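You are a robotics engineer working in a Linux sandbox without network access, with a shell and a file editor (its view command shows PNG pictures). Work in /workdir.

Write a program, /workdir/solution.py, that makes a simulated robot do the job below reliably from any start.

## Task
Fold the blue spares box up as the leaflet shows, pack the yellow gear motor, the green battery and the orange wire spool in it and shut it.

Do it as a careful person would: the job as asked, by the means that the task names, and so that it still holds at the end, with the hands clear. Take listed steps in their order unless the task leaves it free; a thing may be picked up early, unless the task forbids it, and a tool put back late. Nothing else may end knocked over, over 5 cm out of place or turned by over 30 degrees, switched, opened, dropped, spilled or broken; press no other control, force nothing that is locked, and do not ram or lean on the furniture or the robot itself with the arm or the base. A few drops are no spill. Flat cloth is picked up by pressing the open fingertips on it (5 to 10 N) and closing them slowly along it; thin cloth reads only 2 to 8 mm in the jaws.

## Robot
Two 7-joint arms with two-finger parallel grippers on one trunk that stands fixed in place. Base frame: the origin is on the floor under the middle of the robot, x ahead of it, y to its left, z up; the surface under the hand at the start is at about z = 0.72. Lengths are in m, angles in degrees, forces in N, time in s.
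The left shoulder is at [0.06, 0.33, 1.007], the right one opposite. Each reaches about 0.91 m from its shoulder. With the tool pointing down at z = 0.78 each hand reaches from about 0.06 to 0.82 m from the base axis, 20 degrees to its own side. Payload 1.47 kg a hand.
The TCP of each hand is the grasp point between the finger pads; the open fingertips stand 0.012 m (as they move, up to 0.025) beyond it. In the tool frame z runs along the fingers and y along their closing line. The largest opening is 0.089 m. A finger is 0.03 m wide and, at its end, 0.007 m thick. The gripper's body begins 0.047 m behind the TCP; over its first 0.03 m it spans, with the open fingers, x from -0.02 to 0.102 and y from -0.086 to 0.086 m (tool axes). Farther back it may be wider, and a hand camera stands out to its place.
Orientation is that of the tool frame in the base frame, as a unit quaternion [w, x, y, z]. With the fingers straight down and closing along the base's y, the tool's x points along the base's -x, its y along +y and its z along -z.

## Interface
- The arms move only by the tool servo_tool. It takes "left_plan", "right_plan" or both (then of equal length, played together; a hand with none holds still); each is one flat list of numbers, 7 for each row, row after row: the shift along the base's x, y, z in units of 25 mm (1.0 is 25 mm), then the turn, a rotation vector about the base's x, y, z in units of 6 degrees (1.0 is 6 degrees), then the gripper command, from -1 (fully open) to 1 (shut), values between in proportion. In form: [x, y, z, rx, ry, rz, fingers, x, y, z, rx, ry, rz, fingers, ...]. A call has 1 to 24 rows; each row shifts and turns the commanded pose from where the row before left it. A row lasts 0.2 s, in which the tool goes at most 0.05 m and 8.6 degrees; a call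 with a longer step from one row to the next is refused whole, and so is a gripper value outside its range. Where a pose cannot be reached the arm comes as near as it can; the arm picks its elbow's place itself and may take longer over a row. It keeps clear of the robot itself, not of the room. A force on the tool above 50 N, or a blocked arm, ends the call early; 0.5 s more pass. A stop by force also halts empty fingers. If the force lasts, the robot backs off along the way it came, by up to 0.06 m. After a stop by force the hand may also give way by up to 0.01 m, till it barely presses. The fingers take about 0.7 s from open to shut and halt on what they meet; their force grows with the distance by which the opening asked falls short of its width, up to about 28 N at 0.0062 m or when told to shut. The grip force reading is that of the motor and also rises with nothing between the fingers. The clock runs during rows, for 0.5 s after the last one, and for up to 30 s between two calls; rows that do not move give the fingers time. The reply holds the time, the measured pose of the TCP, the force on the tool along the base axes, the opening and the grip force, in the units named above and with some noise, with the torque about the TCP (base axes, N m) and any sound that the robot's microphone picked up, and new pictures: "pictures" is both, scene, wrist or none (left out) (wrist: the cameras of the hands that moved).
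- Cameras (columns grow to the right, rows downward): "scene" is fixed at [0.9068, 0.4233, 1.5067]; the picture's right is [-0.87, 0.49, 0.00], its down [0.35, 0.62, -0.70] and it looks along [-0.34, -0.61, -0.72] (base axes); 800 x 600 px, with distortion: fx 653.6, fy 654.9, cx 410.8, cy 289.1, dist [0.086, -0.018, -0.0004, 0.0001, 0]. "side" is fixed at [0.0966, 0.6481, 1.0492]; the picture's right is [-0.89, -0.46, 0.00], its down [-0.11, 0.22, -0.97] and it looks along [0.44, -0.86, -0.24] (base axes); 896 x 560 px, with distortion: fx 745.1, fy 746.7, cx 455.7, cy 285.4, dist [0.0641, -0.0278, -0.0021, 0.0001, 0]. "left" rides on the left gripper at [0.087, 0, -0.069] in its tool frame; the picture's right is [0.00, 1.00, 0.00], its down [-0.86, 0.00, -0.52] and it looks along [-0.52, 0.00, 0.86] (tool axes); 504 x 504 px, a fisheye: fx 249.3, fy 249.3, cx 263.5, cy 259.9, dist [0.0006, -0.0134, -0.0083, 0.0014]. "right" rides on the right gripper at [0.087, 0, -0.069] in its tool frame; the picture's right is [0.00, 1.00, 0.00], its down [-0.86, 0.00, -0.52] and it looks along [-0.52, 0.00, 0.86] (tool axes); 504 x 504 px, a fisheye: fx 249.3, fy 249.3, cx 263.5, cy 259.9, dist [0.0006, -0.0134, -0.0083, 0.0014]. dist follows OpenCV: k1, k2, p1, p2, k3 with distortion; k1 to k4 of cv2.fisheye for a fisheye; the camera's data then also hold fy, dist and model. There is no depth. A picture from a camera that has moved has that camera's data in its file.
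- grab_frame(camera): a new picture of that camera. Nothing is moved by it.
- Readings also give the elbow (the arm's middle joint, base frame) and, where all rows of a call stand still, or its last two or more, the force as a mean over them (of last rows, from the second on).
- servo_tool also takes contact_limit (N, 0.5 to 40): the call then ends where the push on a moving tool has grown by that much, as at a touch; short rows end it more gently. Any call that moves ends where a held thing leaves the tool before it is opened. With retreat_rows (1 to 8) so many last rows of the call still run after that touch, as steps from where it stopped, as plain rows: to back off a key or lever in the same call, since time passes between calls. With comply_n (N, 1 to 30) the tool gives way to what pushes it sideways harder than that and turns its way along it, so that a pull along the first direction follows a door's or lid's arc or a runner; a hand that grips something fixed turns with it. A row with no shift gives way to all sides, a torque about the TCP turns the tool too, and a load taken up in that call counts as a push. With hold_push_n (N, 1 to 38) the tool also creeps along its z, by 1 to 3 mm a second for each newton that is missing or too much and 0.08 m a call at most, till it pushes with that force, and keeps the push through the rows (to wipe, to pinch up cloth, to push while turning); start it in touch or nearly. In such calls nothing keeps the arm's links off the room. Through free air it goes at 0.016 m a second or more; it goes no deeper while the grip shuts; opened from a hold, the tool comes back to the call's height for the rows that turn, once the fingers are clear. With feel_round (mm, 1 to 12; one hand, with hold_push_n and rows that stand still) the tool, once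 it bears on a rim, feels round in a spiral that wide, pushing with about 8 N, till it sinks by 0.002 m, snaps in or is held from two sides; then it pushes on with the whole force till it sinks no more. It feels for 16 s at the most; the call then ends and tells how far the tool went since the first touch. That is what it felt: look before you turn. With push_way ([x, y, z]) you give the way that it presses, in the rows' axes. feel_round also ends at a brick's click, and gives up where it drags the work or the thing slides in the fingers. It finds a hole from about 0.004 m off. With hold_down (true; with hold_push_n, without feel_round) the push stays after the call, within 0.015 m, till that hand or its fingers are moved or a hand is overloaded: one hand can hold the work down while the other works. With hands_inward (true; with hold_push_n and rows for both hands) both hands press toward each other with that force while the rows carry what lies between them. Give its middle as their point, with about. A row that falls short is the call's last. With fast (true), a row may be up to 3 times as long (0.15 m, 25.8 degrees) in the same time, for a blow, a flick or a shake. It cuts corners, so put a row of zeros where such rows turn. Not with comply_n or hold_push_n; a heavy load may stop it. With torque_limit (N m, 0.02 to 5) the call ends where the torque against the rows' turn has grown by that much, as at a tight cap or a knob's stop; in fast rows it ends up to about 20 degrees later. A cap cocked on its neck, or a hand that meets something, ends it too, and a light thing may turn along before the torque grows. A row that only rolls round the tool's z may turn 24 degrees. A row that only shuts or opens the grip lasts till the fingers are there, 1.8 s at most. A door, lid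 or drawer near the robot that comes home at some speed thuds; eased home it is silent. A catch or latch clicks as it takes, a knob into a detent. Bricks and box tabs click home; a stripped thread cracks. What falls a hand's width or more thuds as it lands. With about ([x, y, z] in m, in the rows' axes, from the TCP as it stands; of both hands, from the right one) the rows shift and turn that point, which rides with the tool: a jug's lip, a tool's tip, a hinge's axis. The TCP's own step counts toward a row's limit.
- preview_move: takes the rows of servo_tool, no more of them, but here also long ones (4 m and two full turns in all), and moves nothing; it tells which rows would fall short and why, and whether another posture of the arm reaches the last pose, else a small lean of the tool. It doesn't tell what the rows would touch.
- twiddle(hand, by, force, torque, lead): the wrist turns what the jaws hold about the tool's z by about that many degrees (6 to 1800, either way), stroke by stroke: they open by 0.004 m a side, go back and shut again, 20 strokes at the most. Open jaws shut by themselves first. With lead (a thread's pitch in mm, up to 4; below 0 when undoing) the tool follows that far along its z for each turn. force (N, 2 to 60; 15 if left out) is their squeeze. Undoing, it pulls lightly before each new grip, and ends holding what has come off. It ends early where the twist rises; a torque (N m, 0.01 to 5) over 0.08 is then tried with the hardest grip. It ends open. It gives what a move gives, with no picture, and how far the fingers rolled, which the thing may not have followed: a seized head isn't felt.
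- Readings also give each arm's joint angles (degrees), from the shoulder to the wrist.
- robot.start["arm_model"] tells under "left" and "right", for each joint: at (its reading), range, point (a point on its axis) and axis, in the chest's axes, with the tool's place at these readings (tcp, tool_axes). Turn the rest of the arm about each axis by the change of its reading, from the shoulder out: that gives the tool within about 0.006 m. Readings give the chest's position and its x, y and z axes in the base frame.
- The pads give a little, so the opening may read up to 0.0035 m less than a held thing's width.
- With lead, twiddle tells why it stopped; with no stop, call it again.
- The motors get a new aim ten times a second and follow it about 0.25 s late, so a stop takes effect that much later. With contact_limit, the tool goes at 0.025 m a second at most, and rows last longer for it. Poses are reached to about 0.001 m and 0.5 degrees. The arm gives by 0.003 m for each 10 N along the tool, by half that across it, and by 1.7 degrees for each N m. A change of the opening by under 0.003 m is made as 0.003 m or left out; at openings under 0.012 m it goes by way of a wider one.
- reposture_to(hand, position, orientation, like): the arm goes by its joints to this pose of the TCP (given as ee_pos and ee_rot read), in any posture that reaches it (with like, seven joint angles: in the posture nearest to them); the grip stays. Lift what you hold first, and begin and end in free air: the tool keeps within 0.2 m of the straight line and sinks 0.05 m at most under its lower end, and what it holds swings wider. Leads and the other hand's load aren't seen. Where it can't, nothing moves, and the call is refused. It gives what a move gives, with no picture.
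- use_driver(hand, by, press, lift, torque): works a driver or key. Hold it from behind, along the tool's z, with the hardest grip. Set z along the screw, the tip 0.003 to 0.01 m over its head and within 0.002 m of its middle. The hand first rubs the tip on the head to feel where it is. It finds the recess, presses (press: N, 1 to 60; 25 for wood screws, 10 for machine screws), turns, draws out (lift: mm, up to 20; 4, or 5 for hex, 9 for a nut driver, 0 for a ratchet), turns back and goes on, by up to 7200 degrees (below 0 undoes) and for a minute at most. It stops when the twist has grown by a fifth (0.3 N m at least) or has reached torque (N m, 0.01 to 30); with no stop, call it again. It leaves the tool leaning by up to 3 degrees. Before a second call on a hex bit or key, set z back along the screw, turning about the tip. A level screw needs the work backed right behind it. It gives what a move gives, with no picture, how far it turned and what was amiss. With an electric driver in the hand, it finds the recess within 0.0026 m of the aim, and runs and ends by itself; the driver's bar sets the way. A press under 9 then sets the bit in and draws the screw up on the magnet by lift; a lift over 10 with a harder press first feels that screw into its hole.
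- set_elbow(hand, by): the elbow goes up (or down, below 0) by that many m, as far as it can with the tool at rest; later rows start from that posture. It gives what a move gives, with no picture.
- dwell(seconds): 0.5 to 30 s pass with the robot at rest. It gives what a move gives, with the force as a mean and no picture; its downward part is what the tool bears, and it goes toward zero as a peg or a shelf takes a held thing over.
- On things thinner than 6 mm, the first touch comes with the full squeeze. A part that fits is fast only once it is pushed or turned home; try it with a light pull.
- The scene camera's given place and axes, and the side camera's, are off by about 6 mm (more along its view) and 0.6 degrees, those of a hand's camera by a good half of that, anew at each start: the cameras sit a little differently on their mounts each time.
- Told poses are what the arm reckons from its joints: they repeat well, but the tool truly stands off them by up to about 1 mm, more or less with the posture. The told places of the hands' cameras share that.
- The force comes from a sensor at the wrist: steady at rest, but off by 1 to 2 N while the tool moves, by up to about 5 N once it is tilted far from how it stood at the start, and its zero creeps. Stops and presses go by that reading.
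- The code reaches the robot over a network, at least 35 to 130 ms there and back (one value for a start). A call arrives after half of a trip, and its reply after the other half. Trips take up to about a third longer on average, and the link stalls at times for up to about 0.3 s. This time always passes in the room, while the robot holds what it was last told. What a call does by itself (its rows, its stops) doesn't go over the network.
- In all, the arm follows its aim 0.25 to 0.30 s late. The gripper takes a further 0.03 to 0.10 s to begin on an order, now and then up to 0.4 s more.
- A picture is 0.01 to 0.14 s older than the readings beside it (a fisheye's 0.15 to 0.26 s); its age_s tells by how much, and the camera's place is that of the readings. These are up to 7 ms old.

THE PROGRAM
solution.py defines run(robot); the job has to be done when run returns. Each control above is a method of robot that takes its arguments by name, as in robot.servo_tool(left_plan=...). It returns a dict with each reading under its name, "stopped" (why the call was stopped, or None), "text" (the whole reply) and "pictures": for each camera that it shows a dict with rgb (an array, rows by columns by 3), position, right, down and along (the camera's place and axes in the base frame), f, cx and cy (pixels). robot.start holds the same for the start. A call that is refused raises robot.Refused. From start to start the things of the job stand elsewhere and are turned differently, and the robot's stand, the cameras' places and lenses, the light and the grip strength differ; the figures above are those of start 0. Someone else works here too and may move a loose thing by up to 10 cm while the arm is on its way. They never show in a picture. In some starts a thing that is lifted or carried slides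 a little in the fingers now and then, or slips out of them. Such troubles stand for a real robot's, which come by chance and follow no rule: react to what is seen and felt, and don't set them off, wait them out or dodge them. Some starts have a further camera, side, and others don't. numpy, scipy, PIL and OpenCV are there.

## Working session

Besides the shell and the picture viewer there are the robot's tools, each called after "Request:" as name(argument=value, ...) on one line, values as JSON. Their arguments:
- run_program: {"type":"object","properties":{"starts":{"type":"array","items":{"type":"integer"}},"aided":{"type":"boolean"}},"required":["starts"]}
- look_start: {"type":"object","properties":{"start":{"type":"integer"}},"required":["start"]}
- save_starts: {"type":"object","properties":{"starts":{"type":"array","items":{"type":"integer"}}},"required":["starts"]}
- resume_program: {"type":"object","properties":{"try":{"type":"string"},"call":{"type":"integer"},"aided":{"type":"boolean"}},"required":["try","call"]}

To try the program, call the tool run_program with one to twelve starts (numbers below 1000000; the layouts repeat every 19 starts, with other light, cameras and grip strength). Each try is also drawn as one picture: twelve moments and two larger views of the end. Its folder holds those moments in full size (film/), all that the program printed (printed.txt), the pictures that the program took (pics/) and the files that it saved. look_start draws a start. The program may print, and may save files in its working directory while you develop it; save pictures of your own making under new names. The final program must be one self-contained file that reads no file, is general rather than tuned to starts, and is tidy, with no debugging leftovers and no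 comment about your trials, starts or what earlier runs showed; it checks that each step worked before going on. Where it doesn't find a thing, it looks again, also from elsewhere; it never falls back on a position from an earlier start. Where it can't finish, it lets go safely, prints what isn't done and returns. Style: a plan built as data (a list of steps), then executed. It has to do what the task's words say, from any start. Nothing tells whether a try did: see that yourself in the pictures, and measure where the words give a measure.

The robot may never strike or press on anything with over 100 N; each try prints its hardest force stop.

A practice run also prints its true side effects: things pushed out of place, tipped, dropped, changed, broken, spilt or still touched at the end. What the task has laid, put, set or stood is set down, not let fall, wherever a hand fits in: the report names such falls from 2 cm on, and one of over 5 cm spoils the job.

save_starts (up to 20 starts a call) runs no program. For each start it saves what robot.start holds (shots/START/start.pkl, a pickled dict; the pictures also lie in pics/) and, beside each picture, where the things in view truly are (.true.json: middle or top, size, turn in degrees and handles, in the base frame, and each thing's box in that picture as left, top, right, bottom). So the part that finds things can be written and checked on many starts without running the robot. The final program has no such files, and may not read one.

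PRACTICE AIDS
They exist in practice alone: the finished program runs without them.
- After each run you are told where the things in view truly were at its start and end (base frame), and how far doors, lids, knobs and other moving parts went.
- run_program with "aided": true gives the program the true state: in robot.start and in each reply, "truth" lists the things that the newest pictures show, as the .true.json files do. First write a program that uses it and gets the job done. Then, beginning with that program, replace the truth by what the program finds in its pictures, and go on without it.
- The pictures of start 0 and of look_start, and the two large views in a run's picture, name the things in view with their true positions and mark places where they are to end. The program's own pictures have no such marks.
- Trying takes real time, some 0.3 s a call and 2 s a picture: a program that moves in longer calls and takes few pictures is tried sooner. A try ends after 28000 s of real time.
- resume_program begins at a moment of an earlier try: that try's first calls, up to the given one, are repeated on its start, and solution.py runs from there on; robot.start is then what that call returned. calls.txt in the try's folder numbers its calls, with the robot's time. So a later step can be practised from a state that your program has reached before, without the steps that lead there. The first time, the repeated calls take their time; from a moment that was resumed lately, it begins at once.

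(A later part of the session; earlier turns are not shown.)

```bash
cd /workdir && cat src/h_packing.py src/i_plan.py && cat dev/debug.py
```

```text
# ---------------------------------------------------------------- packing and shutting

GRIP_HEIGHT = 4.5
SLOTS = {name: tool((x, 1.5, GRIP_HEIGHT - 1)) for name, x in zip(PARTS, (-49, 49, 0))}


def locate(job, hand, name):
    """Look down at where a part was last seen, then wherever its colour shows, then all over the table."""
    part, room = PARTS[name], job.room
    lookouts = [room.parts[name], job.place[:3, 3]] + [np.array([x, y, room.table]) for y in (-230, 0, 230)
                                                       for x in (room.edge + 120, room.edge + 330)]
    for count, lookout in enumerate(spot for spot in lookouts if spot is not None):
        view = job.look_down(hand, lookout, (0, 90, -90)[count % 3])
        found = find_part(view, part, lookout)
        spot = found[:3, 3] if found is not None else spot_part([view, job.view('scene')], part, room.table, room.top)
        if spot is not None and (found is None or norm(spot - lookout) > 60):
            found = find_part(job.look_down(hand, spot, 90), part, spot)
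        if found is not None:
            room.parts[name] = found[:3, 3]
            return found
    raise Setback(f'the {name} is nowhere to be seen')


def carrying_way(job, hand, grasps, slot):
    """One of the grasps, and the lowest way from there to above the slot that keeps clear of the lid and the table's edge."""
    lid = carry(job.place, folded(job.shape, np.r_[RIM[::2, :3], FACES]))
    lid = lid[lid[:, 2] > job.room.table + WALL + 5]
    detours = [[]] + [[point] for point in carry(job.place, np.array([(x, y, 0) for x in (-260, 0, 260) for y in (-150, 0)]))]
    options = []
    for grasp, height, detour in itertools.product(grasps, (WALL + 14, hover_height(job.shape)), detours):
        corners = np.array([grasp[:3, 3], *detour, slot[:3, 3]])
        lengths = np.r_[0, np.cumsum(norm(np.diff(corners, axis=0)) + 1)]
        spin = wrap(bearing(*slot[:2, 0]) - bearing(*grasp[:2, 0]))
        way = [shift(*(np.interp(share * lengths[-1], lengths, axis) for axis in (corners - corners[0]).T[:2]), height)
               @ turn(Z, share * spin, corners[0]) @ grasp for share in np.linspace(0, 1, 14)]
        ease, balls = comfort(job.room, hand.side, np.array(way))
        gap = (norm(balls[:, :len(HAND_BALLS), None] - lid).min(-1, initial=999) - np.maximum(HAND_BALLS[:, 3], 45)).min()
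        brink = np.mean([max(0, job.room.edge + 120 - pose[0, 3]) for pose in way])
        options.append((min(ease, gap / 15, 0.7) - brink / 150 - height / 500 - lengths[-1] / 4000 - abs(spin) / 2000, grasp, way))
    return max(options, key=lambda option: option[0])[1:]


def lower(hand, pose, slack):
    """Set down what the hand holds. It may be borne up to `slack` above the pose."""
    for limit in (4, 7):
        if hand.move(shift(z=-10) @ pose, step=3, contact_limit=limit) and hand.point()[2] < pose[2, 3] + slack:
            return
    raise Setback('the part does not come to rest where it should')


def pack(job, crew):
    hand, name = crew.worker, crew.step.part
    part, seat = PARTS[name], SLOTS[name] @ roll_for(SAME, crew.flipped)
    job.park(crew.helper, 900)
    found = locate(job, hand, name)
    grasp, way = carrying_way(job, hand, [found @ tool((0, 0, GRIP_HEIGHT), grip) for grip in part.grips], job.place @ seat)
    hand.fly(shift(z=hover_height(job.shape)) @ grasp)
    hand.move(shift(z=80) @ grasp, rest=2, gap=part.length + 15)
    again = find_part(job.view(hand.side), part, found[:3, 3], 45, 0.7)
    if again is None or norm(again[:3, 3] - found[:3, 3]) > 9:
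        raise Setback(f'the {name} is not where it was')
    hand.move(shift(z=35) @ grasp, rest=1)
    if hand.move(grasp, step=4, contact_limit=4) and hand.point()[2] > grasp[2, 3] + 6:
        raise Setback(f'the fingers do not go round the {name}')
    hand.relief = part.length + 8, []
    hand.move(rest=5, gap=0)
    if not -7 < hand.opening() - part.length < 3:
        raise Setback(f'the fingers did not shut on the {name}')
    try:
        hand.move(way[0], step=12)
        hand.move(*way[1:], step=25, rest=2)
        job.sight(hand)
        hand.move(shift(z=WALL + 10) @ job.place @ seat, step=25, rest=1)
        lower(hand, job.place @ seat, 8)
    except Setback:
        job.rig.wait(1)
        if hand.opening() > part.length / 2:
            hand.nudge(z=way[0][2, 3] - hand.point()[2], step=12)
            nearest = np.argmin([norm(pose[:3, 3] - hand.point()) for pose in way])
            hand.move(*way[nearest::-1], step=25, rest=1)
            lower(hand, grasp, 30)
        else:
            job.room.parts[name] = hand.point() * (1, 1, 0) + job.room.table * Z
        raise
    job.room.parts[name] = (job.place @ seat)[:3, 3] * (1, 1, 0) + job.room.table * Z


def lies_inside(job, name):
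    """Whether a part lies in the box near its slot, clear of where the lid's flaps come down."""
    part, hand = PARTS[name], job.hands[nearest_side(job.place[:3, 3])]
    for camera in (0, 90):
        found = find_part(job.look_down(hand, job.place[:3, 3], camera), part, job.place[:3, 3])
        if found is not None:
            ends = carry(inv(job.place) @ found, part.length / 2 * np.array([-Y, Y]))
            middle = ends.mean(0)
            return abs(middle[0] - SLOTS[name][0, 3]) < 7 and abs(middle[1] - 3) < 12 and (len(part.grips) > 2 or abs(ends[0, 0] - middle[0]) < 8)
    return False


def over_lid(angle):
    """The fingers on the lid, with the back wall upright and the lid folded to an angle."""
    lean = 35 - 0.27 * angle
    spot = turn(Y, -angle, (0, 0, 42.5)) @ (1.5 + max(0, -30 * cos(angle + lean)), 22, 42.5 + 63, 1)
    return tool(spot[:3], 0, lean, 0, -15)


SWING = [shift(y=22) @ under_lid(*spot, 35) for spot in zip([10, *np.linspace(15, 90, 10)], [175, *np.linspace(127, 105, 10)])] \
    + [over_lid(angle) for angle in range(4, 69, 8)]


def shut(job, crew):
    """Swing the lid over against a backstop, stroke the tuck in behind the front wall, and press the lid home."""
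    hand, guide = crew.worker, crew.helper
    backstop(job, crew)
    job.approach(hand, crew.frame, crew.flipped, SWING[0])
    job.descend(hand, SWING[0])
    hand.move(*SWING[1:11], step=12)
    hand.relief = 0, [hand.frame @ pose @ hand.roll for pose in [*SWING[-1:4:-1], SWING[0]]]
    for poses in (SWING[11:16], SWING[16:]):
        if hand.move(*poses, step=4, contact_limit=9):
            raise Setback('the wings do not go in')
    guide.move(before_tuck(-66, 52, 30), before_tuck(-80, 58))
    guide.move(*[before_tuck(*spot) for spot in ((-70, 58), (-64, 51), (-57, 47), (-49, 46.5))], step=3, rest=2)
    hand.move(over_lid(74), over_lid(80), step=3, rest=2)
    for _ in range(8):
        if hand.point(-15)[2] < over_lid(79)[2, 3] + 15 * sin(14) or hand.force()[2] > 9:
            break
        hand.nudge(-0.4, 0, -2, rest=2)
    guide.nudge(-12, 0, 2, rest=1)
    for _ in range(10):
        if hand.force()[2] > 16:
            break
        hand.nudge(-0.4, 0, -3, rest=2)
    if hand.point(15)[2] > WALL + 3:
        raise Setback('the tuck does not go in')
    job.rig.wait(6)
    hand.relief = 0, [shift(z=up) @ hand.aim for up in range(2, 22, 2)]
    for side in (hand, guide):
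        job.withdraw(side)
    job.rig.wait(10)


# ---------------------------------------------------------------- the plan

def flap_step(crease, frame, width, push, lever, most, slack, hold, others=(), meanwhile=()):
    way = [finger(width + 8, 0), behind_flap(90, width, lever), behind_flap(most, width, lever)]
    return Step(f'fold the {crease}', partial(fold_flap, width=width, push=push, lever=lever, most=most), [frame], way, hold,
                folds={crease: (0.595 * most, slack), **dict(others)}, meanwhile=dict(meanwhile))


def back_step(name, length, may_flip):
    return Step(name, fold_back, [BACK], raising(length), assist=[on_front(0), on_front(10)],
                folds={'back wall': (45, 20), 'lid': (1, 20)}, may_flip=may_flip)


HALVES = {'right': SAME, 'left': MIRROR_X}
ENDS = {'front': (MIRROR_Y, 154), 'back': (SAME, 170)}
BACKS = [across @ BACK for across in HALVES.values()]
LID_FLAT = {'back wall': 0, 'lid': 0}

SIDE_STEPS = [flap_step(f'{half} side', SIDES[f'{half} side'], 40, 13, 30, 149, 10, (-108, 0, 30),
                        {f'{half} {end} ear': (-20, None) for end in ENDS}) for half in HALVES]
LATER_STEPS = [
    *[Step(f'fold the {half} {end} ear in', partial(fold_ear, most=most), [across @ along @ shift(82, 58.5)],
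           [behind_ear(angle) for angle in (-38, 60, most)], (-100, -88, 30),
           folds={f'{half} {end} ear': (90, 25), f'{half} side': (84, None)})
      for end, (along, most) in ENDS.items() for half, across in HALVES.items()],
    *[Step(f'square the {name}', square_side, [frame], [SIDE_GRIP], folds={name: (88, 8)}) for name, frame in SIDES.items()],
    Step('roll the front wall over and lock it', lock_front, [across @ hinge(-ROLL_AT, -61.5, -90) for across in HALVES.values()],
         [finger(97, 0), finger(-6, 66), finger(-60, 22), finger(-38, 4)], (-97, ROLL_AT - 14, 36), [on_wall_top(-6, 44)],
         {'front wall': (90, 10), 'wall top': (85, 90), 'inner wall': (95, 90)}, clicks=2),
    back_step('fold the back wall up', 186, False),
    Step('lay the lid back', lay_back, [BACK], [on_lid(75, 140), on_lid(0, 80)], (-70, 0, 25),
         folds={'back wall': (6, -14), 'lid': (6, -14)}),
    *[flap_step(f'{half} wing', across @ hinge(77, 171, 0), 32, 15, 24, 156, 9, (-96, -4, 34), meanwhile=LID_FLAT)
      for half, across in HALVES.items()],
    flap_step('tuck', hinge(0, 215.5, 90), 32, 17, 24, 98, 14, (-68, 0, 34), meanwhile=LID_FLAT),
    back_step('stand the back wall up again', 154, True),
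    *[Step(f'pack the {name}', pack, [SAME], [slot], part=name) for name, slot in SLOTS.items()],
    Step('shut the lid', shut, BACKS, [SWING[0], SWING[10], over_lid(80)],
         assist=[BACKSTOP, before_tuck(-49, 46.5)], folds={'back wall': (90, 12), 'lid': (90, 12), 'tuck': (88, None)}),
]


def perform(job, step, later):
    """Do a step and see that it worked, with a few more goes if it did not."""
    failed, job.rig.clicks = [], 0
    for _ in range(4):
        trouble = None
        try:
            job.attempt(step, later, failed)
        except Setback as setback:
            trouble = str(setback)
        if step.clicks:
            trouble = None if job.rig.clicks >= step.clicks else trouble or 'the tabs did not click home'
        job.look(step, smooth=not trouble)
        if step.part:
            trouble = None if lies_inside(job, step.part) else trouble or f'the {step.part} does not lie in its place'
            job.packed += [step.part] * (not trouble)
        trouble = trouble or next((f'the {name} stands at {job.shape[name]:.0f} degrees'
                                   for name, (angle, slack) in step.folds.items() if slack and (angle - job.shape[name]) / slack > 1), None)
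        if not trouble:
            return
        print(f'{step.name}: {trouble}')
    raise Setback(trouble)


def find_blank(job):
    for tries_left in (2, 1, 0):
        try:
            return job.survey()
        except Setback as setback:
            print(f'find the blank: {setback}')
            if not tries_left:
                raise


def run(robot):
    job = Job(robot)
    plan = SIDE_STEPS + LATER_STEPS
    try:
        find_blank(job)
        plan[:2] = sorted(SIDE_STEPS, key=lambda step: -merits([step], {}, job.room, job.place[None]).item())
        while plan:
            perform(job, plan[0], plan[1:])
            plan.pop(0)
    except Setback as setback:
        print(f'Stopped because {setback}. Not done:', '; '.join(step.name for step in plan))

# ======== development harness (not part of the final program)
import pickle, time, os, traceback, zlib
np.set_printoptions(suppress=True,linewidth=220,precision=1)
class D: truth={}; fresh=set(); calls=0; t=0; job=None; log=[]; nlook=0; pics=[]
def note(*a): D.log.append('%4d %5.0f '%(D.calls,D.t)+' '.join(str(x) for x in a)); open('log.txt','a').write(D.log[-1]+'\n')
def short(n): return ''.join(w[0] for w in n.split()).upper() if ' ' in n else n
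def absorb(o):
    t=o.get('truth')
    if t:
        t=t['things'] if isinstance(t,dict) else t
        for x in t:
            n=x['name'].replace('blue spares box ','').replace('lid wing','wing').replace('lid flap','tuck'); D.truth[n]=x; D.fresh.add(n)
    if o.get('time_s') is not None: D.t=o['time_s']
class Spy:
    def __init__(s,r): s.r=r; s.start=r.start; s.Refused=r.Refused; absorb(r.start)
    def __getattr__(s,n):
        def f(**k):
            D.calls+=1
            try: o=getattr(s.r,n)(**k)
            except s.r.Refused as e: D.calls-=1; note('REFUSED',n,str(e)[:200]); raise
            if n!='grab_frame': D.fresh=set()
            else: D.pics.append((D.calls,k['camera']))
            absorb(o)
            for l in o['text'].split('\n'):
                if 'heard' in l or 'short' in l: note('   >>',l[:160])
            if o.get('stopped') and 'as much as was asked' not in str(o['stopped']): note('   !!',str(o['stopped'])[:140])
            if n=='servo_tool' and TRACE and D.job:
                for h in D.job.hands.values():
                    if h.side+'_plan' in k:
                        old=D.job.rig.reply; D.job.rig.reply=o
                        open('trace.txt','a').write('%d %.1f %s %d c-%s c+%s F%s g%.1f %s\n'%(D.calls,D.t,h.side[0],len(k[h.side+'_plan'])//7,h.point(-15),h.point(15),h.force(),h.opening(),'STOP' if o['stopped'] else '')); D.job.rig.reply=old
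            return o
        return f
def truth_place():
    T=D.truth
    if 'blue spares box' not in D.fresh: return None
    A=[(0,0)]; B=[T['blue spares box']['centre'][:2]]
    for k,v in {'front wall':(0,-61.5),'back wall':(0,61.5),'left side':(-81.5,0),'right side':(81.5,0)}.items():
        if k in D.fresh: A.append(v); B.append(T[k]['pivot'][:2])
    A=np.array(A,float); B=np.array(B)*1000; a=A-A.mean(0); b=B-B.mean(0)
    yaw=bearing((a*b).sum(),(a[:,0]*b[:,1]-a[:,1]*b[:,0]).sum()) if len(A)>2 else T['blue spares box']['yaw']; R=turn(Z,yaw)
    return shift(*(B.mean(0)-R[:2,:2]@A.mean(0)),720.0)@R
def xyyaw(p): return np.array([*p[:3,3],bearing(p[0,0],p[1,0])])
def err(job):
    p=truth_place(); return '' if p is None else 'err%s'%xyyaw(inv(p)@job.place)
def angles(job):
    return ' '.join('%s %.0f'%(short(n),a)+('/%.0f%s'%(D.truth[n]['now'],'' if n in D.fresh else '?') if n in D.truth else '') for n,a in job.shape.items())
def wrapm(cls,name,after,before=None):
    f=getattr(cls,name)
    def g(s,*a,**k):
        if before: before(s,*a,**k)
        r=f(s,*a,**k); after(s,r,*a,**k); return r
    setattr(cls,name,g)
def keep(kind,job,before):
    open('looks.pkl','ab').write(pickle.dumps(dict(kind=kind,call=D.calls,pics=D.pics[-3:],before=before,place=job.place,shape=job.shape,truth={n:D.truth[n] for n in D.fresh},tplace=truth_place())))
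def pre(s,*a,**k): D.before=(s.place,dict(s.shape),list(a[0].folds) if a and isinstance(a[0],Step) else ())
wrapm(Job,'look',lambda s,r,*a,**k:(note('  look',xyyaw(s.place),err(s),D.agree,angles(s)),keep('look',s,D.before)),pre)
wrapm(Job,'sight',lambda s,r,h,*a,**k:(note('  over',h.side,D.agree,np.int32(h.reading('joint angles'))),keep('over',s,D.before)),pre)
_find_part=find_part
def find_part(view,part,near,*a):
    f=_find_part(view,part,near,*a); n=[k for k,v in PARTS.items() if v is part][0]; t=D.truth.get(n)
    note('  part',n[:6],f if f is None else xyyaw(f)[[0,1,3]],t and (np.array(t['centre'])*1000,t.get('yaw')),'' if n in D.fresh else '?'); return f
wrapm(Job,'survey',lambda s,r:note('survey',xyyaw(s.place),err(s),D.agree,'edge',s.room.edge,'wall',s.room.wall))
_agreement=agreement
def agreement(*a): D.agree=_agreement(*a).astype(int); return D.agree
_plan_slide=plan_slide
def plan_slide(steps,shape,room,place,grips):
    t=time.time(); p=_plan_slide(steps,shape,room,place,grips)
    note('  slide',p and (p[:3],len(p[3]),xyyaw(p[3][-1]),merits(steps,shape,room,p[3][-1][None])[:,0]),'%.1fs'%(time.time()-t)); return p
_Crew=Crew
def Crew(step,frame,worker,flipped,helper,hf):
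    note('  crew',worker.side,'flip' if flipped else '','mirror' if np.linalg.det(frame)<0 else '','merit',merits([step],D.job.shape,D.job.room,D.job.place[None])[0],step.hold and helper.local(helper.aim)[:3,2],'hflip' if hf else '','hold F',helper.force() if step.hold else '')
    return _Crew(step,frame,worker,flipped,helper,hf)
class Halt(Exception): pass
_perform=perform
def perform(job,step,later):
    state={k:v for k,v in vars(job).items() if k not in('rig','hands')}
    if not os.path.exists('room.pkl'): open('room.pkl','wb').write(zlib.compress(pickle.dumps({k:(np.float16(v) if k=='to_tall' else v) for k,v in vars(job.room).items()}),1))
    state['room']=None; state['cameras']={k:vars(c) for k,c in job.cameras.items()}; state['plan']=[s.name for s in [step]+later]; state['parts']=job.room.parts
    pickle.dump(state,open('state_%d.pkl'%D.calls,'wb'))
    note('STEP',step.name)
    if step.name==STOP or D.count==MAXSTEPS: raise Halt
    D.count+=1
    _perform(job,step,later)
_print=print
def print(*a): note('PRINT',*a); _print(*a)
_run=run; _init=Job.__init__
def init(s,r): _init(s,r); D.job=s
Job.__init__=init
def run(robot):
    D.count=0; t=time.time(); spy=Spy(robot)
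    try:
        if RESUME:
            d,n=min(RESUME,key=lambda r:abs(D.t-[float(l.split()[1]) for l in open(f'/workdir/runs/{r[0]}/log.txt') if ' STEP ' in l and int(l.split()[0])==r[1]][0])); note('resume',d,n); D.calls=n; job=Job(spy); st=pickle.load(open(f'/workdir/runs/{d}/state_{n}.pkl','rb'))
            for k,c in st.pop('cameras').items(): vars(job.cameras[k]).update(c)
            names=st.pop('plan'); parts=st.pop('parts'); vars(job).update(st); job.room=Room.__new__(Room)
            vars(job.room).update(pickle.loads(zlib.decompress(open(f'/workdir/runs/{d}/room.pkl','rb').read()))); job.room.to_tall=np.float32(job.room.to_tall); job.room.parts=parts; job.room.wall=getattr(job.room,'wall',-630)
            job.hover=hover_height(job.shape)
            for h in job.hands.values(): h.gap=0
            every=SIDE_STEPS+LATER_STEPS; plan=[s for s in every if s.name in names or s.name[:-6] in names] if len(names)<len(every)-1 else [s for n in names for s in every if s.name==n]
            plan+=[s for s in every[max(i for i,s in enumerate(every) if s.name in names)+1:]]
            try:
                while plan: perform(job,plan[0],plan[1:]); plan.pop(0)
            except Setback as e: print('Stopped',e)
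        else: _run(spy)
    except Halt: pass
    except Exception: note(traceback.format_exc()); _print(traceback.format_exc()[-600:])
    note('END real %.0f'%(time.time()-t))
```

```bash
cd /workdir && for s in 37 32 36 42; do echo == $s; grep -n -B6 -A3 'REFUSED' runs/058_start$s/log.txt | cut -c1-260 | head -70; done
```

```text
== 37
29- 253   432   crew left   merit [0.7] [ 0.5 -0.  -0.9]  hold F [-0.8 -2.  28.3]
30- 270   469   look [440.6 236.8 720.    1.1] err[0.7 0.  0.  0.1] [651   1] RS 79/80? RFE 90/91 RBE 89/97? LS 80/80? LFE 89/88 LBE -25/-25?
31- 270   469 STEP fold the left back ear in
32- 270   469   slide None 1.8s
33- 273   477   over left [162   0] [ -76  -18   90  136 -151  -16  -95]
34- 280   488   crew right  mirror merit [-0.] [-0.5  0.  -0.9]  hold F [-0.  -0.5 29.6]
35: 280   488 REFUSED reposture_to it found no way there; nothing moved
36: 281   490 REFUSED reposture_to it found no way there; nothing moved
37- 289   499   look [440.7 236.8 720.    1.1] err[0.7 0.  0.  0.1] [649   1] RS 79/80? RFE 90/91 RBE 89/97? LS 80/80? LFE 89/88 LBE -25/-25?
38- 289   499 PRINT fold the left back ear in: reposture_to was refused: it found no way there; nothing moved
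39- 289   499   slide None 1.8s
40- 292   507   over left [162   0] [ -76  -17   91  135 -152  -16  -94]
41- 299   518   crew right flip mirror merit [-0.] [-0.5  0.  -0.9]  hold F [ 1.2  0.8 30.2]
42: 299   518 REFUSED reposture_to it found no way there; nothing moved
43: 300   519 REFUSED reposture_to it found no way there; nothing moved
44- 308   528   look [440.7 236.5 720.    1.1] err[ 0.8 -0.3  0.   0.1] [651   2] RS 79/80? RFE 90/91 RBE 89/97? LS 80/80? LFE 89/88 LBE -25/-25?
45- 308   528 PRINT fold the left back ear in: reposture_to was refused: it found no way there; nothing moved
46- 308   528   slide None 1.9s
47- 311   536   over left [161   0] [ -76  -18   91  135 -151  -17  -95]
48- 318   547   crew right  mirror merit [-0.] [-0.5 -0.  -0.9]  hold F [ 0.8 -0.8 29.3]
49: 318   547 REFUSED reposture_to it found no way there; nothing moved
50: 319   550 REFUSED reposture_to it found no way there; nothing moved
51- 327   560   look [441.2 236.8 720.    1.1] err[1.3 0.  0.  0.1] [653   1] RS 79/80? RFE 90/91 RBE 89/97? LS 80/80? LFE 89/88 LBE -25/-25?
52- 327   560 PRINT fold the left back ear in: reposture_to was refused: it found no way there; nothing moved
53- 327   560   slide None 1.9s
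54- 330   567   over left [160   0] [ -77  -17   93  134 -155  -16  -90]
55- 337   579   crew right flip mirror merit [-0.] [-0.5 -0.  -0.9]  hold F [ 1.4  0.9 30. ]
56: 337   579 REFUSED reposture_to it found no way there; nothing moved
57: 338   581 REFUSED reposture_to it found no way there; nothing moved
58- 346   590   look [441.3 236.7 720.    1.1] err[ 0.4 -0.1  0.   0.1] [656   2] RS 79/80? RFE 90/91 RBE 89/97? LS 80/80? LFE 89/88 LBE -25/-25?
59- 346   590 PRINT fold the left back ear in: reposture_to was refused: it found no way there; nothing moved
60- 346   590 PRINT Stopped because reposture_to was refused: it found no way there; nothing moved. Not done: fold the left back ear in; square the right side; square the left side; roll the front wall over and lock it; fold the back wall up; lay the lid back;
== 32
89- 706  1184   over left [93  0] [14 35  7 94 -5 49 26]
90- 716  1198   look [574.4 116.2 719.9   2.7] err[-0.9 -0.1 -0.1  0.3] [504   0] LS 90/90 LFE 91/90 LBE 91/94? RS 88/90? RFE 89/90 RBE 92/94? FW 90/89 WT 85/82 IW 95/97 BW 46/46? lid 5/5 RW 92/93 LW 92/93 tuck 59/57
91- 719  1203   part green  [ 621.  119. -177.] (array([623., 119., 732.]), 93.0) 
92- 719  1203 STEP pack the orange wire spool
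93- 719  1203   crew left   merit [1.] None  hold F 
94- 723  1208   part orange [ 424.  -197.8    0.5] (array([ 426., -199.,  738.]), 159.0) 
95: 723  1208 REFUSED reposture_to it found no way there; nothing moved
96: 724  1211 REFUSED reposture_to it found no way there; nothing moved
97- 730  1216   look [574.4 116.4 719.9   2.8] err[-0.9  0.2 -0.1  0.4] [503   0] LS 90/90 LFE 91/90 LBE 91/94? RS 88/90? RFE 89/90 RBE 92/94? FW 90/89 WT 85/82 IW 95/97 BW 48/46? lid 2/5 RW 92/93 LW 92/93 tuck 59/57
98- 733  1221   part orange None (array([ 426., -199.,  738.]), 159.0) 
99- 736  1225   part orange None (array([ 426., -199.,  738.]), 159.0) 
100- 736  1225 PRINT pack the orange wire spool: reposture_to was refused: it found no way there; nothing moved
101- 736  1225   crew left   merit [1.] None  hold F 
102- 740  1231   part orange [ 424.  -197.7   -1.5] (array([ 426., -199.,  738.]), 159.0) 
103: 740  1231 REFUSED reposture_to it found no way there; nothing moved
104: 741  1234 REFUSED reposture_to it found no way there; nothing moved
105- 747  1239   look [574.4 116.3 719.9   2.8] err[-0.9  0.  -0.1  0.4] [513   0] LS 90/90 LFE 91/90 LBE 91/94? RS 88/90? RFE 89/90 RBE 92/94? FW 90/89 WT 85/82 IW 95/97 BW 49/46? lid 1/5 RW 92/93 LW 92/93 tuck 59/57
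106- 750  1242   part orange None (array([ 426., -199.,  738.]), 159.0) 
107- 753  1246   part orange None (array([ 426., -199.,  738.]), 159.0) 
108- 753  1246 PRINT pack the orange wire spool: reposture_to was refused: it found no way there; nothing moved
109- 753  1246   crew left flip  merit [1.] None  hold F 
110- 757  1252   part orange [ 424.1 -197.8   -0.5] (array([ 426., -199.,  738.]), 159.0) 
111: 757  1252 REFUSED reposture_to it found no way there; nothing moved
112: 758  1255 REFUSED reposture_to it found no way there; nothing moved
113- 764  1260   look [574.4 116.3 719.9   2.8] err[-0.9  0.  -0.1  0.4] [511   0] LS 90/90 LFE 91/90 LBE 91/94? RS 88/90? RFE 89/90 RBE 92/94? FW 90/89 WT 85/82 IW 95/97 BW 49/46? lid 1/5 RW 92/93 LW 92/93 tuck 59/57
114- 767  1264   part orange None (array([ 426., -199.,  738.]), 159.0) 
115- 770  1268   part orange None (array([ 426., -199.,  738.]), 159.0) 
== 36
72- 613  1064   crew right flip  merit [0.5] None  hold F 
73- 616  1068   over left [193   7] [ -2 -16   0 154   0  42  19]
74- 640  1120   look [ 412.4  288.1  720.  -157.6] err[0.9 0.7 0.  0.2] [479   1] LS 89/90 LFE 90/90 LBE 92/94? RS 90/90? RFE 89/90 RBE 95/96? FW 90/89 WT 87/82 IW 95/96 BW 46/46? lid 3/2 RW 90/92 LW 92/93? tuck 58/56
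75- 640  1120 STEP pack the yellow gear motor
76- 640  1120   crew left   merit [0.6] None  hold F 
77- 644  1129   part yellow [ 351.8 -284.6   69.5] (array([ 353., -284.,  735.]), 70.0) 
78: 644  1129 REFUSED reposture_to it found no way there; nothing moved
79: 645  1132 REFUSED reposture_to it found no way there; nothing moved
80- 651  1138   look [ 412.5  288.2  720.  -157.6] err[0.7 0.7 0.  0.2] [489   2] LS 89/90 LFE 90/90 LBE 92/94? RS 90/90? RFE 89/90 RBE 95/96? FW 90/89 WT 87/82 IW 95/96 BW 46/46? lid 4/2 RW 90/92 LW 92/93? tuck 58/56
81- 654  1142   part yellow None (array([ 353., -284.,  735.]), 70.0) 
82- 657  1146   part yellow None (array([ 353., -284.,  735.]), 70.0) 
83- 657  1146 PRINT pack the yellow gear motor: reposture_to was refused: it found no way there; nothing moved
84- 657  1146   crew left flip  merit [0.6] None  hold F 
85- 661  1153   part yellow [ 352.1 -284.3   69.5] (array([ 353., -284.,  735.]), 70.0) 
86: 661  1153 REFUSED reposture_to it found no way there; nothing moved
87: 662  1155 REFUSED reposture_to it found no way there; nothing moved
88- 668  1161   look [ 412.2  288.2  720.  -157.6] err[1.  0.5 0.  0.1] [483   1] LS 89/90 LFE 90/90 LBE 92/94? RS 90/90? RFE 89/90 RBE 95/96? FW 90/89 WT 87/82 IW 95/96 BW 46/46? lid 3/2 RW 90/92 LW 92/93? tuck 58/56
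89- 671  1164   part yellow None (array([ 353., -284.,  735.]), 70.0) 
90- 674  1169   part yellow None (array([ 353., -284.,  735.]), 70.0) 
== 42
80- 649  1129   over right [80  0] [23 35  6 95 -5 49 19]
81- 659  1145   look [537.2 -48.9 720.3  13.7] err[ 0.2  0.3  0.3 -0.4] [400   0] RS 89/90? RFE 88/90 RBE 93/93? LS 90/90 LFE 91/90 LBE 91/97? FW 90/89 WT 84/82 IW 95/96 BW 49/46? lid -3/1 RW 92/93 LW 93/92 tuck 60/57
82- 662  1150   part green  [ 583.9  -35.6 -166. ] (array([585., -35., 732.]), 104.0) 
83- 662  1150 STEP pack the orange wire spool
84- 662  1150   crew left   merit [1.] None  hold F 
85- 666  1156   part orange [ 436.2 -223.9   -4.5] (array([ 437., -224.,  738.]), 90.0) 
86: 666  1156 REFUSED reposture_to it found no way there; nothing moved
87: 667  1159 REFUSED reposture_to it found no way there; nothing moved
88- 672  1162   look [537.1 -48.9 720.3  13.7] err[ 0.1  0.3  0.3 -0.4] [407   0] RS 89/90? RFE 88/90 RBE 93/93? LS 90/90 LFE 91/90 LBE 91/97? FW 90/89 WT 84/82 IW 95/96 BW 48/46? lid -2/1 RW 92/93 LW 93/92 tuck 60/57
89- 675  1166   part orange None (array([ 437., -224.,  738.]), 90.0) 
90- 678  1170   part orange None (array([ 437., -224.,  738.]), 90.0) 
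```

```bash
cd /workdir && cat src/b_blank.py src/c_vision.py; grep -c REFUSED runs/05[578]_*/log.txt
```

```text
# ---------------------------------------------------------------- the box

CARD = 3.0
WALL = 44.0


def both_halves(half):
    return half + [(-x, y) for x, y in half[::-1]]


def left_and_right(name, parent, crease, outward, outline):
    return {f'{side} {name}': (parent.format(side), (sign * crease[0], crease[1]), 90 - sign * (90 - outward),
                               [(sign * x, y) for x, y in outline])
            for side, sign in (('right', 1), ('left', -1))}


# The flat blank, with the origin under the middle of its base and y toward the lid. For each panel:
# the panel that it hangs on, a point on its crease, the bearing in which it lies from there, and its outline.
PANELS = {
    'base': (None, (0, 0), 0, both_halves([(81.5, -61.5), (81.5, 61.5)])),
    **left_and_right('side', 'base', (81.5, 0), 0, [(81.5, -58.3), (121.5, -58.3), (121.5, 58.3), (81.5, 58.3)]),
    **left_and_right('front ear', '{} side', (81.5, -58.3), -90,
                     [(84.5, -58.3), (84.5, -110.8), (110, -110.8), (120, -90.8), (120, -58.3)]),
    **left_and_right('back ear', '{} side', (81.5, 58.3), 90,
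                     [(84.5, 58.3), (84.5, 106), (110, 106), (120, 86), (120, 58.3)]),
    'front wall': ('base', (0, -61.5), -90, both_halves([(81.5, -61.5), (81.5, -102.5)])),
    'wall top': ('front wall', (0, -102.5), -90, both_halves([(78, -102.5), (78, -109.2)])),
    'inner wall': ('wall top', (0, -109.2), -90,
                   both_halves([(77.7, -109.2), (75.5, -148), (62, -148), (60, -150.8), (30, -150.8), (28, -148)])),
    'back wall': ('base', (0, 61.5), 90, both_halves([(80.5, 61.5), (80.5, 102.6)])),
    'lid': ('back wall', (0, 102.6), 90, both_halves([(77, 102.6), (77, 215.5)])),
    **left_and_right('wing', 'lid', (77, 159.4), 0,
                     [(77, 108.2), (91, 115.7), (102, 129), (109.2, 145.7), (109.2, 195.7), (77, 208.7)]),
    'tuck': ('lid', (0, 215.5), 90, both_halves([(71.5, 215.5), (60.5, 247.5)])),
}


def panel_poses(shape):
    """Where each panel is, for the crease angles in `shape` (flat where it has none)."""
    poses = {None: SAME}
    for name, (parent, crease, outward, _) in PANELS.items():
        poses[name] = poses[parent] @ turn((sin(outward), -cos(outward), 0), shape.get(name, 0), (*crease, CARD / 2))
    return np.array([poses[name] for name in PANELS])


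def trace(outline):
    """Points along a polygon, each with the direction of its edge."""
    corners, points = np.array(outline, float), []
    for a, b in zip(corners, np.roll(corners, -1, 0)):
        count = int(norm(b - a) / 5) + 1
        points += [(*(a + (b - a) * (k + 0.5) / count), *unit(b - a)) for k in range(count)]
    return np.array(points)


def sample_blank():
    """Points along the panels' outlines and points spread over the panels, each after its panel's index."""
    rim, faces = [], []
    for index, (_, _, _, outline) in enumerate(PANELS.values()):
        corners = np.float32(outline)
        rim += [(index, *point) for point in trace(outline)]
        grid = [np.linspace(low + 2, high - 2, int((high - low) / 16) + 2) for low, high in zip(corners.min(0), corners.max(0))]
        faces += [(index, *point) for point in itertools.product(*grid)
                  if cv2.pointPolygonTest(corners, np.float32(point), False) >= 0]
    return np.array(rim), np.array(faces)


RIM, FACES = sample_blank()


def folded(shape, samples, height=CARD / 2):
    """The samples of the flat blank, at a height in the card, where they lie in a folded shape."""
    flat = np.c_[samples[:, 1:3], np.broadcast_to(height, len(samples)), np.ones(len(samples))]
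    return np.einsum('nij,nj->ni', panel_poses(shape)[samples[:, 0].astype(int)], flat)[:, :3]


def hover_height(shape):
    return max(110, folded(shape, RIM)[:, 2].max() + 45)


# ---------------------------------------------------------------- seeing

TABLE_COLOUR = np.float32([215, 180, 127])
TABLE_HEIGHT = 720.0
OWN_HAND = 400    # the row of a hand camera's picture from which the gripper fills it
CELL = 5.0
GRID_X, GRID_Y = np.arange(100, 950, CELL), np.arange(-650, 750, CELL)


def grid_at(height):
    return np.stack(np.broadcast_arrays(GRID_X[:, None], GRID_Y, height), -1)


def cells(points):
    """Indices into a map of the table."""
    return tuple(np.clip((points[..., k] - axis[0]) / CELL + 0.5, 0, len(axis) - 1).astype(int)
                 for k, axis in enumerate((GRID_X, GRID_Y)))


class Camera:
    """What is learnt about a camera: how it sits off its told place, and its colour cast."""

    def __init__(self):
        self.mount = SAME
        self.gain = None


class View:
    """One picture."""

    def __init__(self, camera, picture):
        self.camera, self.lens = camera, picture
        self.told = shift(*1000 * np.array(picture['position']))
        self.told[:3, :3] = np.transpose([picture['right'], picture['down'], picture['along']])
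        rgb = picture['rgb'].astype(np.float32) + 6
        if camera.gain is None:
            ahead = self.read(rgb, grid_at(TABLE_HEIGHT)[55:110, 80:200])
            camera.gain = TABLE_COLOUR / np.median(ahead[(ahead[..., 2] < 0.74 * ahead[..., 0]) & (ahead[..., 0] > 90)], 0)
        self.rgb = cv2.GaussianBlur(rgb * camera.gain, (0, 0), 0.7)
        red, _, blue = np.moveaxis(self.rgb, -1, 0)
        self.tint = blue - red
        self.card = (blue > 1.42 * red) & (blue > 32)
        self.bare = (blue < 0.72 * red) & (red > 40)
        self.bare[OWN_HAND:] &= picture['model'] != 'fisheye'

    def pixels(self, points, mount=None):
        pose = self.told @ (self.camera.mount if mount is None else mount)
        x, y, z = np.moveaxis((points - pose[:3, 3]) @ pose[:3, :3], -1, 0)
        k = self.lens['dist']
        if self.lens['model'] == 'fisheye':
            off = np.hypot(x, y) + 1e-9
            angle = np.minimum(np.arctan2(off, z), 1.5)
            scale = angle * np.polyval([*k[3::-1], 1], angle ** 2) / off
            u, v = x * scale, y * scale
        else:
            x, y = (np.clip(w / np.maximum(z, 1), -1.2, 1.2) for w in (x, y))
            square = x * x + y * y
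            scale = np.polyval([k[4], k[1], k[0], 1], square)
            u = x * scale + 2 * k[2] * x * y + k[3] * (square + 2 * x * x)
            v = y * scale + 2 * k[3] * x * y + k[2] * (square + 2 * y * y)
        return np.stack([self.lens['f'] * u + self.lens['cx'], self.lens['fy'] * v + self.lens['cy']], -1)

    def shows(self, look):
        return look(*np.moveaxis(self.rgb, -1, 0))

    def read(self, image, points):
        return sample(image, self.pixels(points))

    def overlap(self, place, shape):
        """How many more pixels of card than of table the model covers."""
        rim = np.int32(np.rint(self.pixels(carry(place, folded(shape, RIM)))))
        mask = np.zeros(self.card.shape, np.uint8)
        for index in range(len(PANELS)):
            cv2.fillPoly(mask, [rim[RIM[:, 0] == index]], 1)
        return int(self.card[mask > 0].sum()) - int(self.bare[mask > 0].sum())

    def silhouette(self, place, shape):
        """The rim samples that should show against the table: which, on what face, their pixels and outward normals."""
        panels, panel = place @ panel_poses(shape), RIM[:, 0].astype(int)
        face = (dot(self.told[:3, 3] - panels[:, :3, 3], panels[:, :3, 2]) > CARD / 2)[panel].astype(int)
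        spot = self.pixels(carry(place, folded(shape, RIM, CARD * face)))
        ahead = self.pixels(carry(place, folded(shape, np.c_[panel, RIM[:, 1:3] + RIM[:, 3:5]], CARD * face))) - spot
        mask = np.zeros(np.multiply(self.card.shape, 3), np.uint8)
        for index in range(len(PANELS)):
            cv2.fillPoly(mask, [np.int32(np.rint(3 * spot[panel == index]))], 1)
        which = np.tile(np.arange(len(RIM)), 2)
        normal = np.concatenate([unit(ahead)[:, ::-1] * signs for signs in ((1, -1), (-1, 1))])
        inside = sample(mask, 3 * (spot[which] + np.array([-2.5, 1, 2.5, 4, 6])[:, None, None] * normal)) > 0.5
        keep = inside[0] & ~inside[1:].any(0) & (norm(ahead)[which] > 0.3 * np.median(norm(ahead)))
        return which[keep], face[which[keep]], spot[which[keep]], normal[keep]

    def edges(self, spot, normal, reach):
        """How far along each normal the card gives way to the table (nan where not), and where the picture says otherwise."""
        steps = np.arange(-reach - 2.5, reach + 3, 0.5)
        line = spot[:, None] + steps[:, None] * normal[:, None]
        tint, card, bare = (sample(image, line) for image in (self.tint, self.card, self.bare))
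        bend = tint[:, 5:-5] - (tint[:, :-10] + tint[:, 10:]) / 2
        edge = (bend[:, :-1] > 0) & (bend[:, 1:] <= 0) & (card[:, :-11] > 0.5) & (bare[:, 11:] > 0.5)
        offset = np.where(edge, steps[5:-6] + 0.5 * bend[:, :-1] / (np.abs(np.diff(bend)) + 1e-6), np.inf)
        offset = np.take_along_axis(offset, np.abs(offset).argmin(1)[:, None], 1)[:, 0]
        ends = len(steps) // 2 - 4
        return np.where(edge.any(1), offset, np.nan), (bare[:, :ends] > 0.5).all(1) | (card[:, -ends:] > 0.5).all(1)


def sample(image, pixels):
    if not pixels.size:
        return np.zeros(pixels.shape[:-1] + image.shape[2:])
    return cv2.remap(image if image.dtype == np.uint8 else np.float32(image), np.float32(pixels), None, cv2.INTER_LINEAR)


def agreement(views, place, shape, reach=2):
    """How many points of the model's outline the pictures bear out, and how many they speak against."""
    counts = np.zeros(2)
    for view in views:
        offset, against = view.edges(*view.silhouette(place, shape)[2:], reach)
        counts += np.isfinite(offset).sum(), (against & np.isnan(offset)).sum()
    return counts


def fit(views, place, shape, creases=(), cameras=(), reaches=(10, 6, 4, 2, 2)):
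    """Bring the model's outline onto the pictures' by moving the box and the named creases.

    With `cameras`, their mounts are found as well.
    """
    spread = np.r_[30, 30, 10, [8] * len(creases),
                   [4, 4, 4, 0.4, 0.4, 0.4] * len(cameras), [0.7] * 3 * len(views) * bool(cameras)]

    def model(values):
        own, angles, mounts, drifts = np.split(values, np.cumsum([3, len(creases), 6 * len(cameras)]))
        return (place @ shift(*own[:2]) @ turn(Z, own[2]),
                {**shape, **{name: shape.get(name, 0) + change for name, change in zip(creases, angles)}},
                {camera: shift(*mount[:3]) @ turn(mount[3:]) for camera, mount in zip(cameras, mounts.reshape(-1, 6))},
                dict(zip(views, drifts.reshape(-1, 3))))

    def misses(values, matches):
        at, angles, mounts, drifts = model(values)
        faces = carry(at, np.array([folded(angles, RIM, height) for height in (0, CARD)]))
        return np.concatenate([dot(view.pixels(faces[face, which] + drifts.get(view, 0), mounts.get(view.camera)) - seen, normal)
                               for view, which, face, seen, normal in matches])

    values = np.zeros(len(spread))
    for reach in reaches:
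        matches = []
        for view in views:
            which, face, spot, normal = view.silhouette(*model(values)[:2])
            offset = view.edges(spot, normal, reach)[0]
            found = np.isfinite(offset)
            matches.append((view, which[found], face[found], (spot + offset[:, None] * normal)[found], normal[found]))
        miss = misses(values, matches)
        slopes = np.transpose([(misses(values + 0.01 * nudge, matches) - miss) / 0.01 for nudge in np.eye(len(values))])
        change = np.zeros(len(values))
        for _ in range(4):
            weighted = slopes.T / (1 + ((miss + slopes @ change) * 4 / reach) ** 2)
            change = -np.linalg.solve(weighted @ slopes + np.diag(spread ** -2.0), weighted @ miss + values / spread ** 2)
        values = values + change
        for camera, mount in model(values)[2].items():
            camera.mount = mount
    return model(values)[:2]


def search(views, shape, table, turns):
    """Where on the table, at one of the turns, a box of this shape covers the most card and the least wood."""
    points = folded(shape, FACES)
    levels, level = np.unique(np.rint(points[:, 2] / 10), return_inverse=True)
    votes = np.array([sum(view.read(view.card - 2.0 * view.bare, grid_at(table + 10 * height)) for view in views)
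                      for height in levels])
    votes = np.pad(votes, ((0, 0), (60, 60), (60, 60)))
    best = []
    for degrees in turns:
        offsets = np.int32(np.rint(carry(turn(Z, degrees), points)[:, :2] / CELL)) + 60
        score = sum(votes[k, i:i + len(GRID_X), j:j + len(GRID_Y)] for k, (i, j) in zip(level, offsets))
        i, j = np.unravel_index(score.argmax(), score.shape)
        best.append((score[i, j], GRID_X[i], GRID_Y[j], degrees))
    _, x, y, degrees = max(best)
    return shift(x, y, table) @ turn(Z, degrees)


def yellow(red, green, blue):
    return (np.log(green / blue) - 2 * np.abs(np.log(green / red)) > 0.2) & (green > 50)


def green(red, green, blue):
    return (green > 1.2 * red) & (green > 1.15 * blue) & (green > 30)


def orange(red, green, blue):
    return (green < 0.66 * red) & (blue < 0.55 * red) & (red > 50)


def pale(red, green, blue):
    return 8 * np.log(np.minimum(red, 1.25 * blue))


def oblong(left, right, near, far):
    return trace([(left, near), (right, near), (right, far), (left, far)])


@dataclass
class Part:
    """A part lies with its length along y. Its marks are patches: how each looks, at which heights, and its outline."""
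    colour: object
    length: float
    height: float
    marks: list
    contrast: float = 0.33
    grips: tuple = (0, 180)


PARTS = {
    'yellow gear motor': Part(yellow, 61, 22, [(yellow, (7, 25), oblong(-9.5, 9.5, -30.5, 17.5)),
                                               (pale, (15,), np.r_[oblong(11, 18, -23, -17), oblong(-18, -11, -23, -17)][::2])]),
    'green battery': Part(green, 68, 19, [(green, (5, 22), oblong(-18.5, 18.5, -34, 34))]),
    'orange wire spool': Part(orange, 48, 28, [(pale, (32,), trace([(24 * cos(a), 24 * sin(a)) for a in range(0, 360, 10)]))],
                              0.85, range(0, 360, 30)),
}


def spot_part(views, part, table, within):
    """Roughly where on the map's cells `within` a part's colour shows, or None."""
    grid = grid_at(table + 4 + part.height / 2)
    votes = sum(np.minimum(ndimage.gaussian_filter(view.read(view.shows(part.colour), grid), 3), 0.25) for view in views) * within
    if votes.max() < 0.04:
        return None
    peaks, _ = ndimage.label(votes > 0.7 * votes.max())
    return grid[peaks == peaks.flat[votes.argmax()]].mean(0) * (1, 1, 0) + table * Z


def find_part(view, part, near, reach=150, share=1.0):
    """The pose of a part that lies within `reach` of a point of the table and shows a `share` of its contrast, or None."""
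    grid = near + np.stack(np.broadcast_arrays(np.arange(400), np.arange(400)[:, None], 0), -1) - (200, 200, 0)
    patches = [(ndimage.gaussian_filter(np.min([view.read(view.shows(look), grid + height * Z) for height in heights], 0), 1.2),
                [np.vstack([rim[:, :2] + rim[:, :1:-1] * (-off, off) for off in offs]) for offs in ((1.3, 3), (-1.3, -3))]) for look, heights, rim in part.marks]

    def best_spot(spots, degrees):
        spin = turn(Z, degrees)[:2, :2]
        steps = [np.subtract(*(sample(image, spots[:, None] + points @ spin.T) for points in pair)) for image, pair in patches]
        contrast = np.clip(np.hstack(steps), -1, 1).mean(1)
        best = (contrast > contrast.max() - 0.01) & (norm(spots - spots[contrast.argmax()]) < 8)
        return contrast.max(), *spots[best].mean(0), degrees

    x, y, degrees = 200, 200, 0
    for shifts, turns in ((np.arange(-reach, reach + 1, 3), np.arange(0, 360, 7.5)), (np.arange(-4, 4.1, 0.5), np.arange(-8, 9))):
        spots = np.array(list(itertools.product(x + shifts, y + shifts)))
        contrast, x, y, degrees = max(best_spot(spots, angle) for angle in degrees + turns)
    return shift(*near + (x - 200, y - 200, 0)) @ turn(Z, degrees) if contrast > share * part.contrast else None


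class Room:
    """What stands on the table beside the box: the tray, the leaflet that leans away behind it, the table's edges and the wall."""

    LOW, LEVEL = 36, 10

    def __init__(self, views, place):
        self.table = place[2, 3]
        grid = grid_at(self.table)
        wood = seen = shine = 0
        for view in views:
            red, green, _ = np.moveaxis(view.rgb, -1, 0)
            lit = view.rgb.max(-1) > 45
            lit[OWN_HAND:] &= view.lens['model'] != 'fisheye'
            plain = lit & view.bare & (green > 0.78 * red) & (green < 0.92 * red)
            wood, seen, shine = (total + view.read(image, grid) for total, image in ((wood, plain), (seen, lit), (shine, plain * red)))
        rise = np.diff(ndimage.gaussian_filter1d(np.percentile(shine / (seen + 0.01), 60, axis=1), 1), prepend=0)
        self.edge = GRID_X[np.argmax(rise * (GRID_X < place[0, 3]) * (GRID_X > 150))]
        blank = np.zeros(grid.shape[:2], bool)
        blank[cells(carry(place, folded({}, np.r_[RIM[:, :3], FACES])))] = True
        blank = ndimage.binary_dilation(ndimage.binary_closing(blank, iterations=3), iterations=1)
        taken = ndimage.binary_opening((wood < 0.4 * seen + 0.01) & ~blank, iterations=2, border_value=1) | (grid[..., 0] < self.edge)
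        sides = GRID_Y[np.mean(taken[GRID_X > self.edge], 0) < 0.85][[0, -1]]
        self.wall = sides[0]
        self.top = (grid[..., 0] > self.edge) & (GRID_Y > sides[0] + 20) & (GRID_Y < sides[1] - 20)
        self.parts = {name: spot_part(views, part, self.table, self.top & (grid[..., 0] < 800)) for name, part in PARTS.items()}
        tray = np.any([norm(grid - at) < 100 for at in self.parts.values() if at is not None] + [~self.top], 0)
        tall = ndimage.binary_opening(taken & ~tray, iterations=3)
        foot = np.where(tall.any(0), GRID_X[tall.argmax(0)], np.inf)
        foot = ndimage.grey_erosion(np.minimum(foot, 2000), structure=-0.4 * CELL * np.abs(np.arange(-16, 17)))
        height = np.clip(1.4 * (grid[..., 0] - foot) + self.LEVEL, 0, 330) * tall
        solid = height[..., None] > self.LEVEL * np.arange(45)
        self.to_tall = ndimage.distance_transform_edt(~solid, (CELL, CELL, self.LEVEL)) if solid.any() else solid + 999.0
        self.free, self.open = (CELL * (ndimage.distance_transform_edt(~mask) - ndimage.distance_transform_edt(mask))
                                for mask in (taken, taken & self.top | (grid[..., 0] < 185)))

    def clearance(self, points, plan):
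        """How far the points are from the leaflet and from low things, by the map `free` (of bare table) or `open`."""
        height = points[..., 2] - self.table
        tall = self.to_tall[(*cells(points), np.clip(height / self.LEVEL + 0.5, 0, 44).astype(int))]
        return np.minimum(tall, np.maximum(plan[cells(points)], height - self.LOW))
runs/055_start1/log.txt:0
runs/055_start10/log.txt:2
runs/055_start13/log.txt:0
runs/055_start14/log.txt:0
runs/055_start15/log.txt:0
runs/055_start16/log.txt:0
runs/055_start17/log.txt:0
runs/055_start3/log.txt:2
runs/055_start4/log.txt:0
runs/055_start6/log.txt:0
runs/055_start7/log.txt:0
runs/055_start9/log.txt:0
runs/057_start19/log.txt:0
runs/057_start20/log.txt:2
runs/057_start21/log.txt:0
runs/057_start22/log.txt:0
runs/057_start23/log.txt:0
runs/057_start24/log.txt:0
runs/057_start25/log.txt:0
runs/057_start26/log.txt:0
runs/057_start27/log.txt:0
runs/057_start28/log.txt:0
runs/057_start29/log.txt:0
runs/057_start30/log.txt:0
runs/058_start31/log.txt:0
runs/058_start32/log.txt:6
runs/058_start33/log.txt:0
runs/058_start34/log.txt:0
runs/058_start35/log.txt:0
runs/058_start36/log.txt:4
runs/058_start37/log.txt:8
runs/058_start38/log.txt:0
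runs/058_start39/log.txt:0
runs/058_start40/log.txt:0
runs/058_start41/log.txt:0
runs/058_start42/log.txt:2
```

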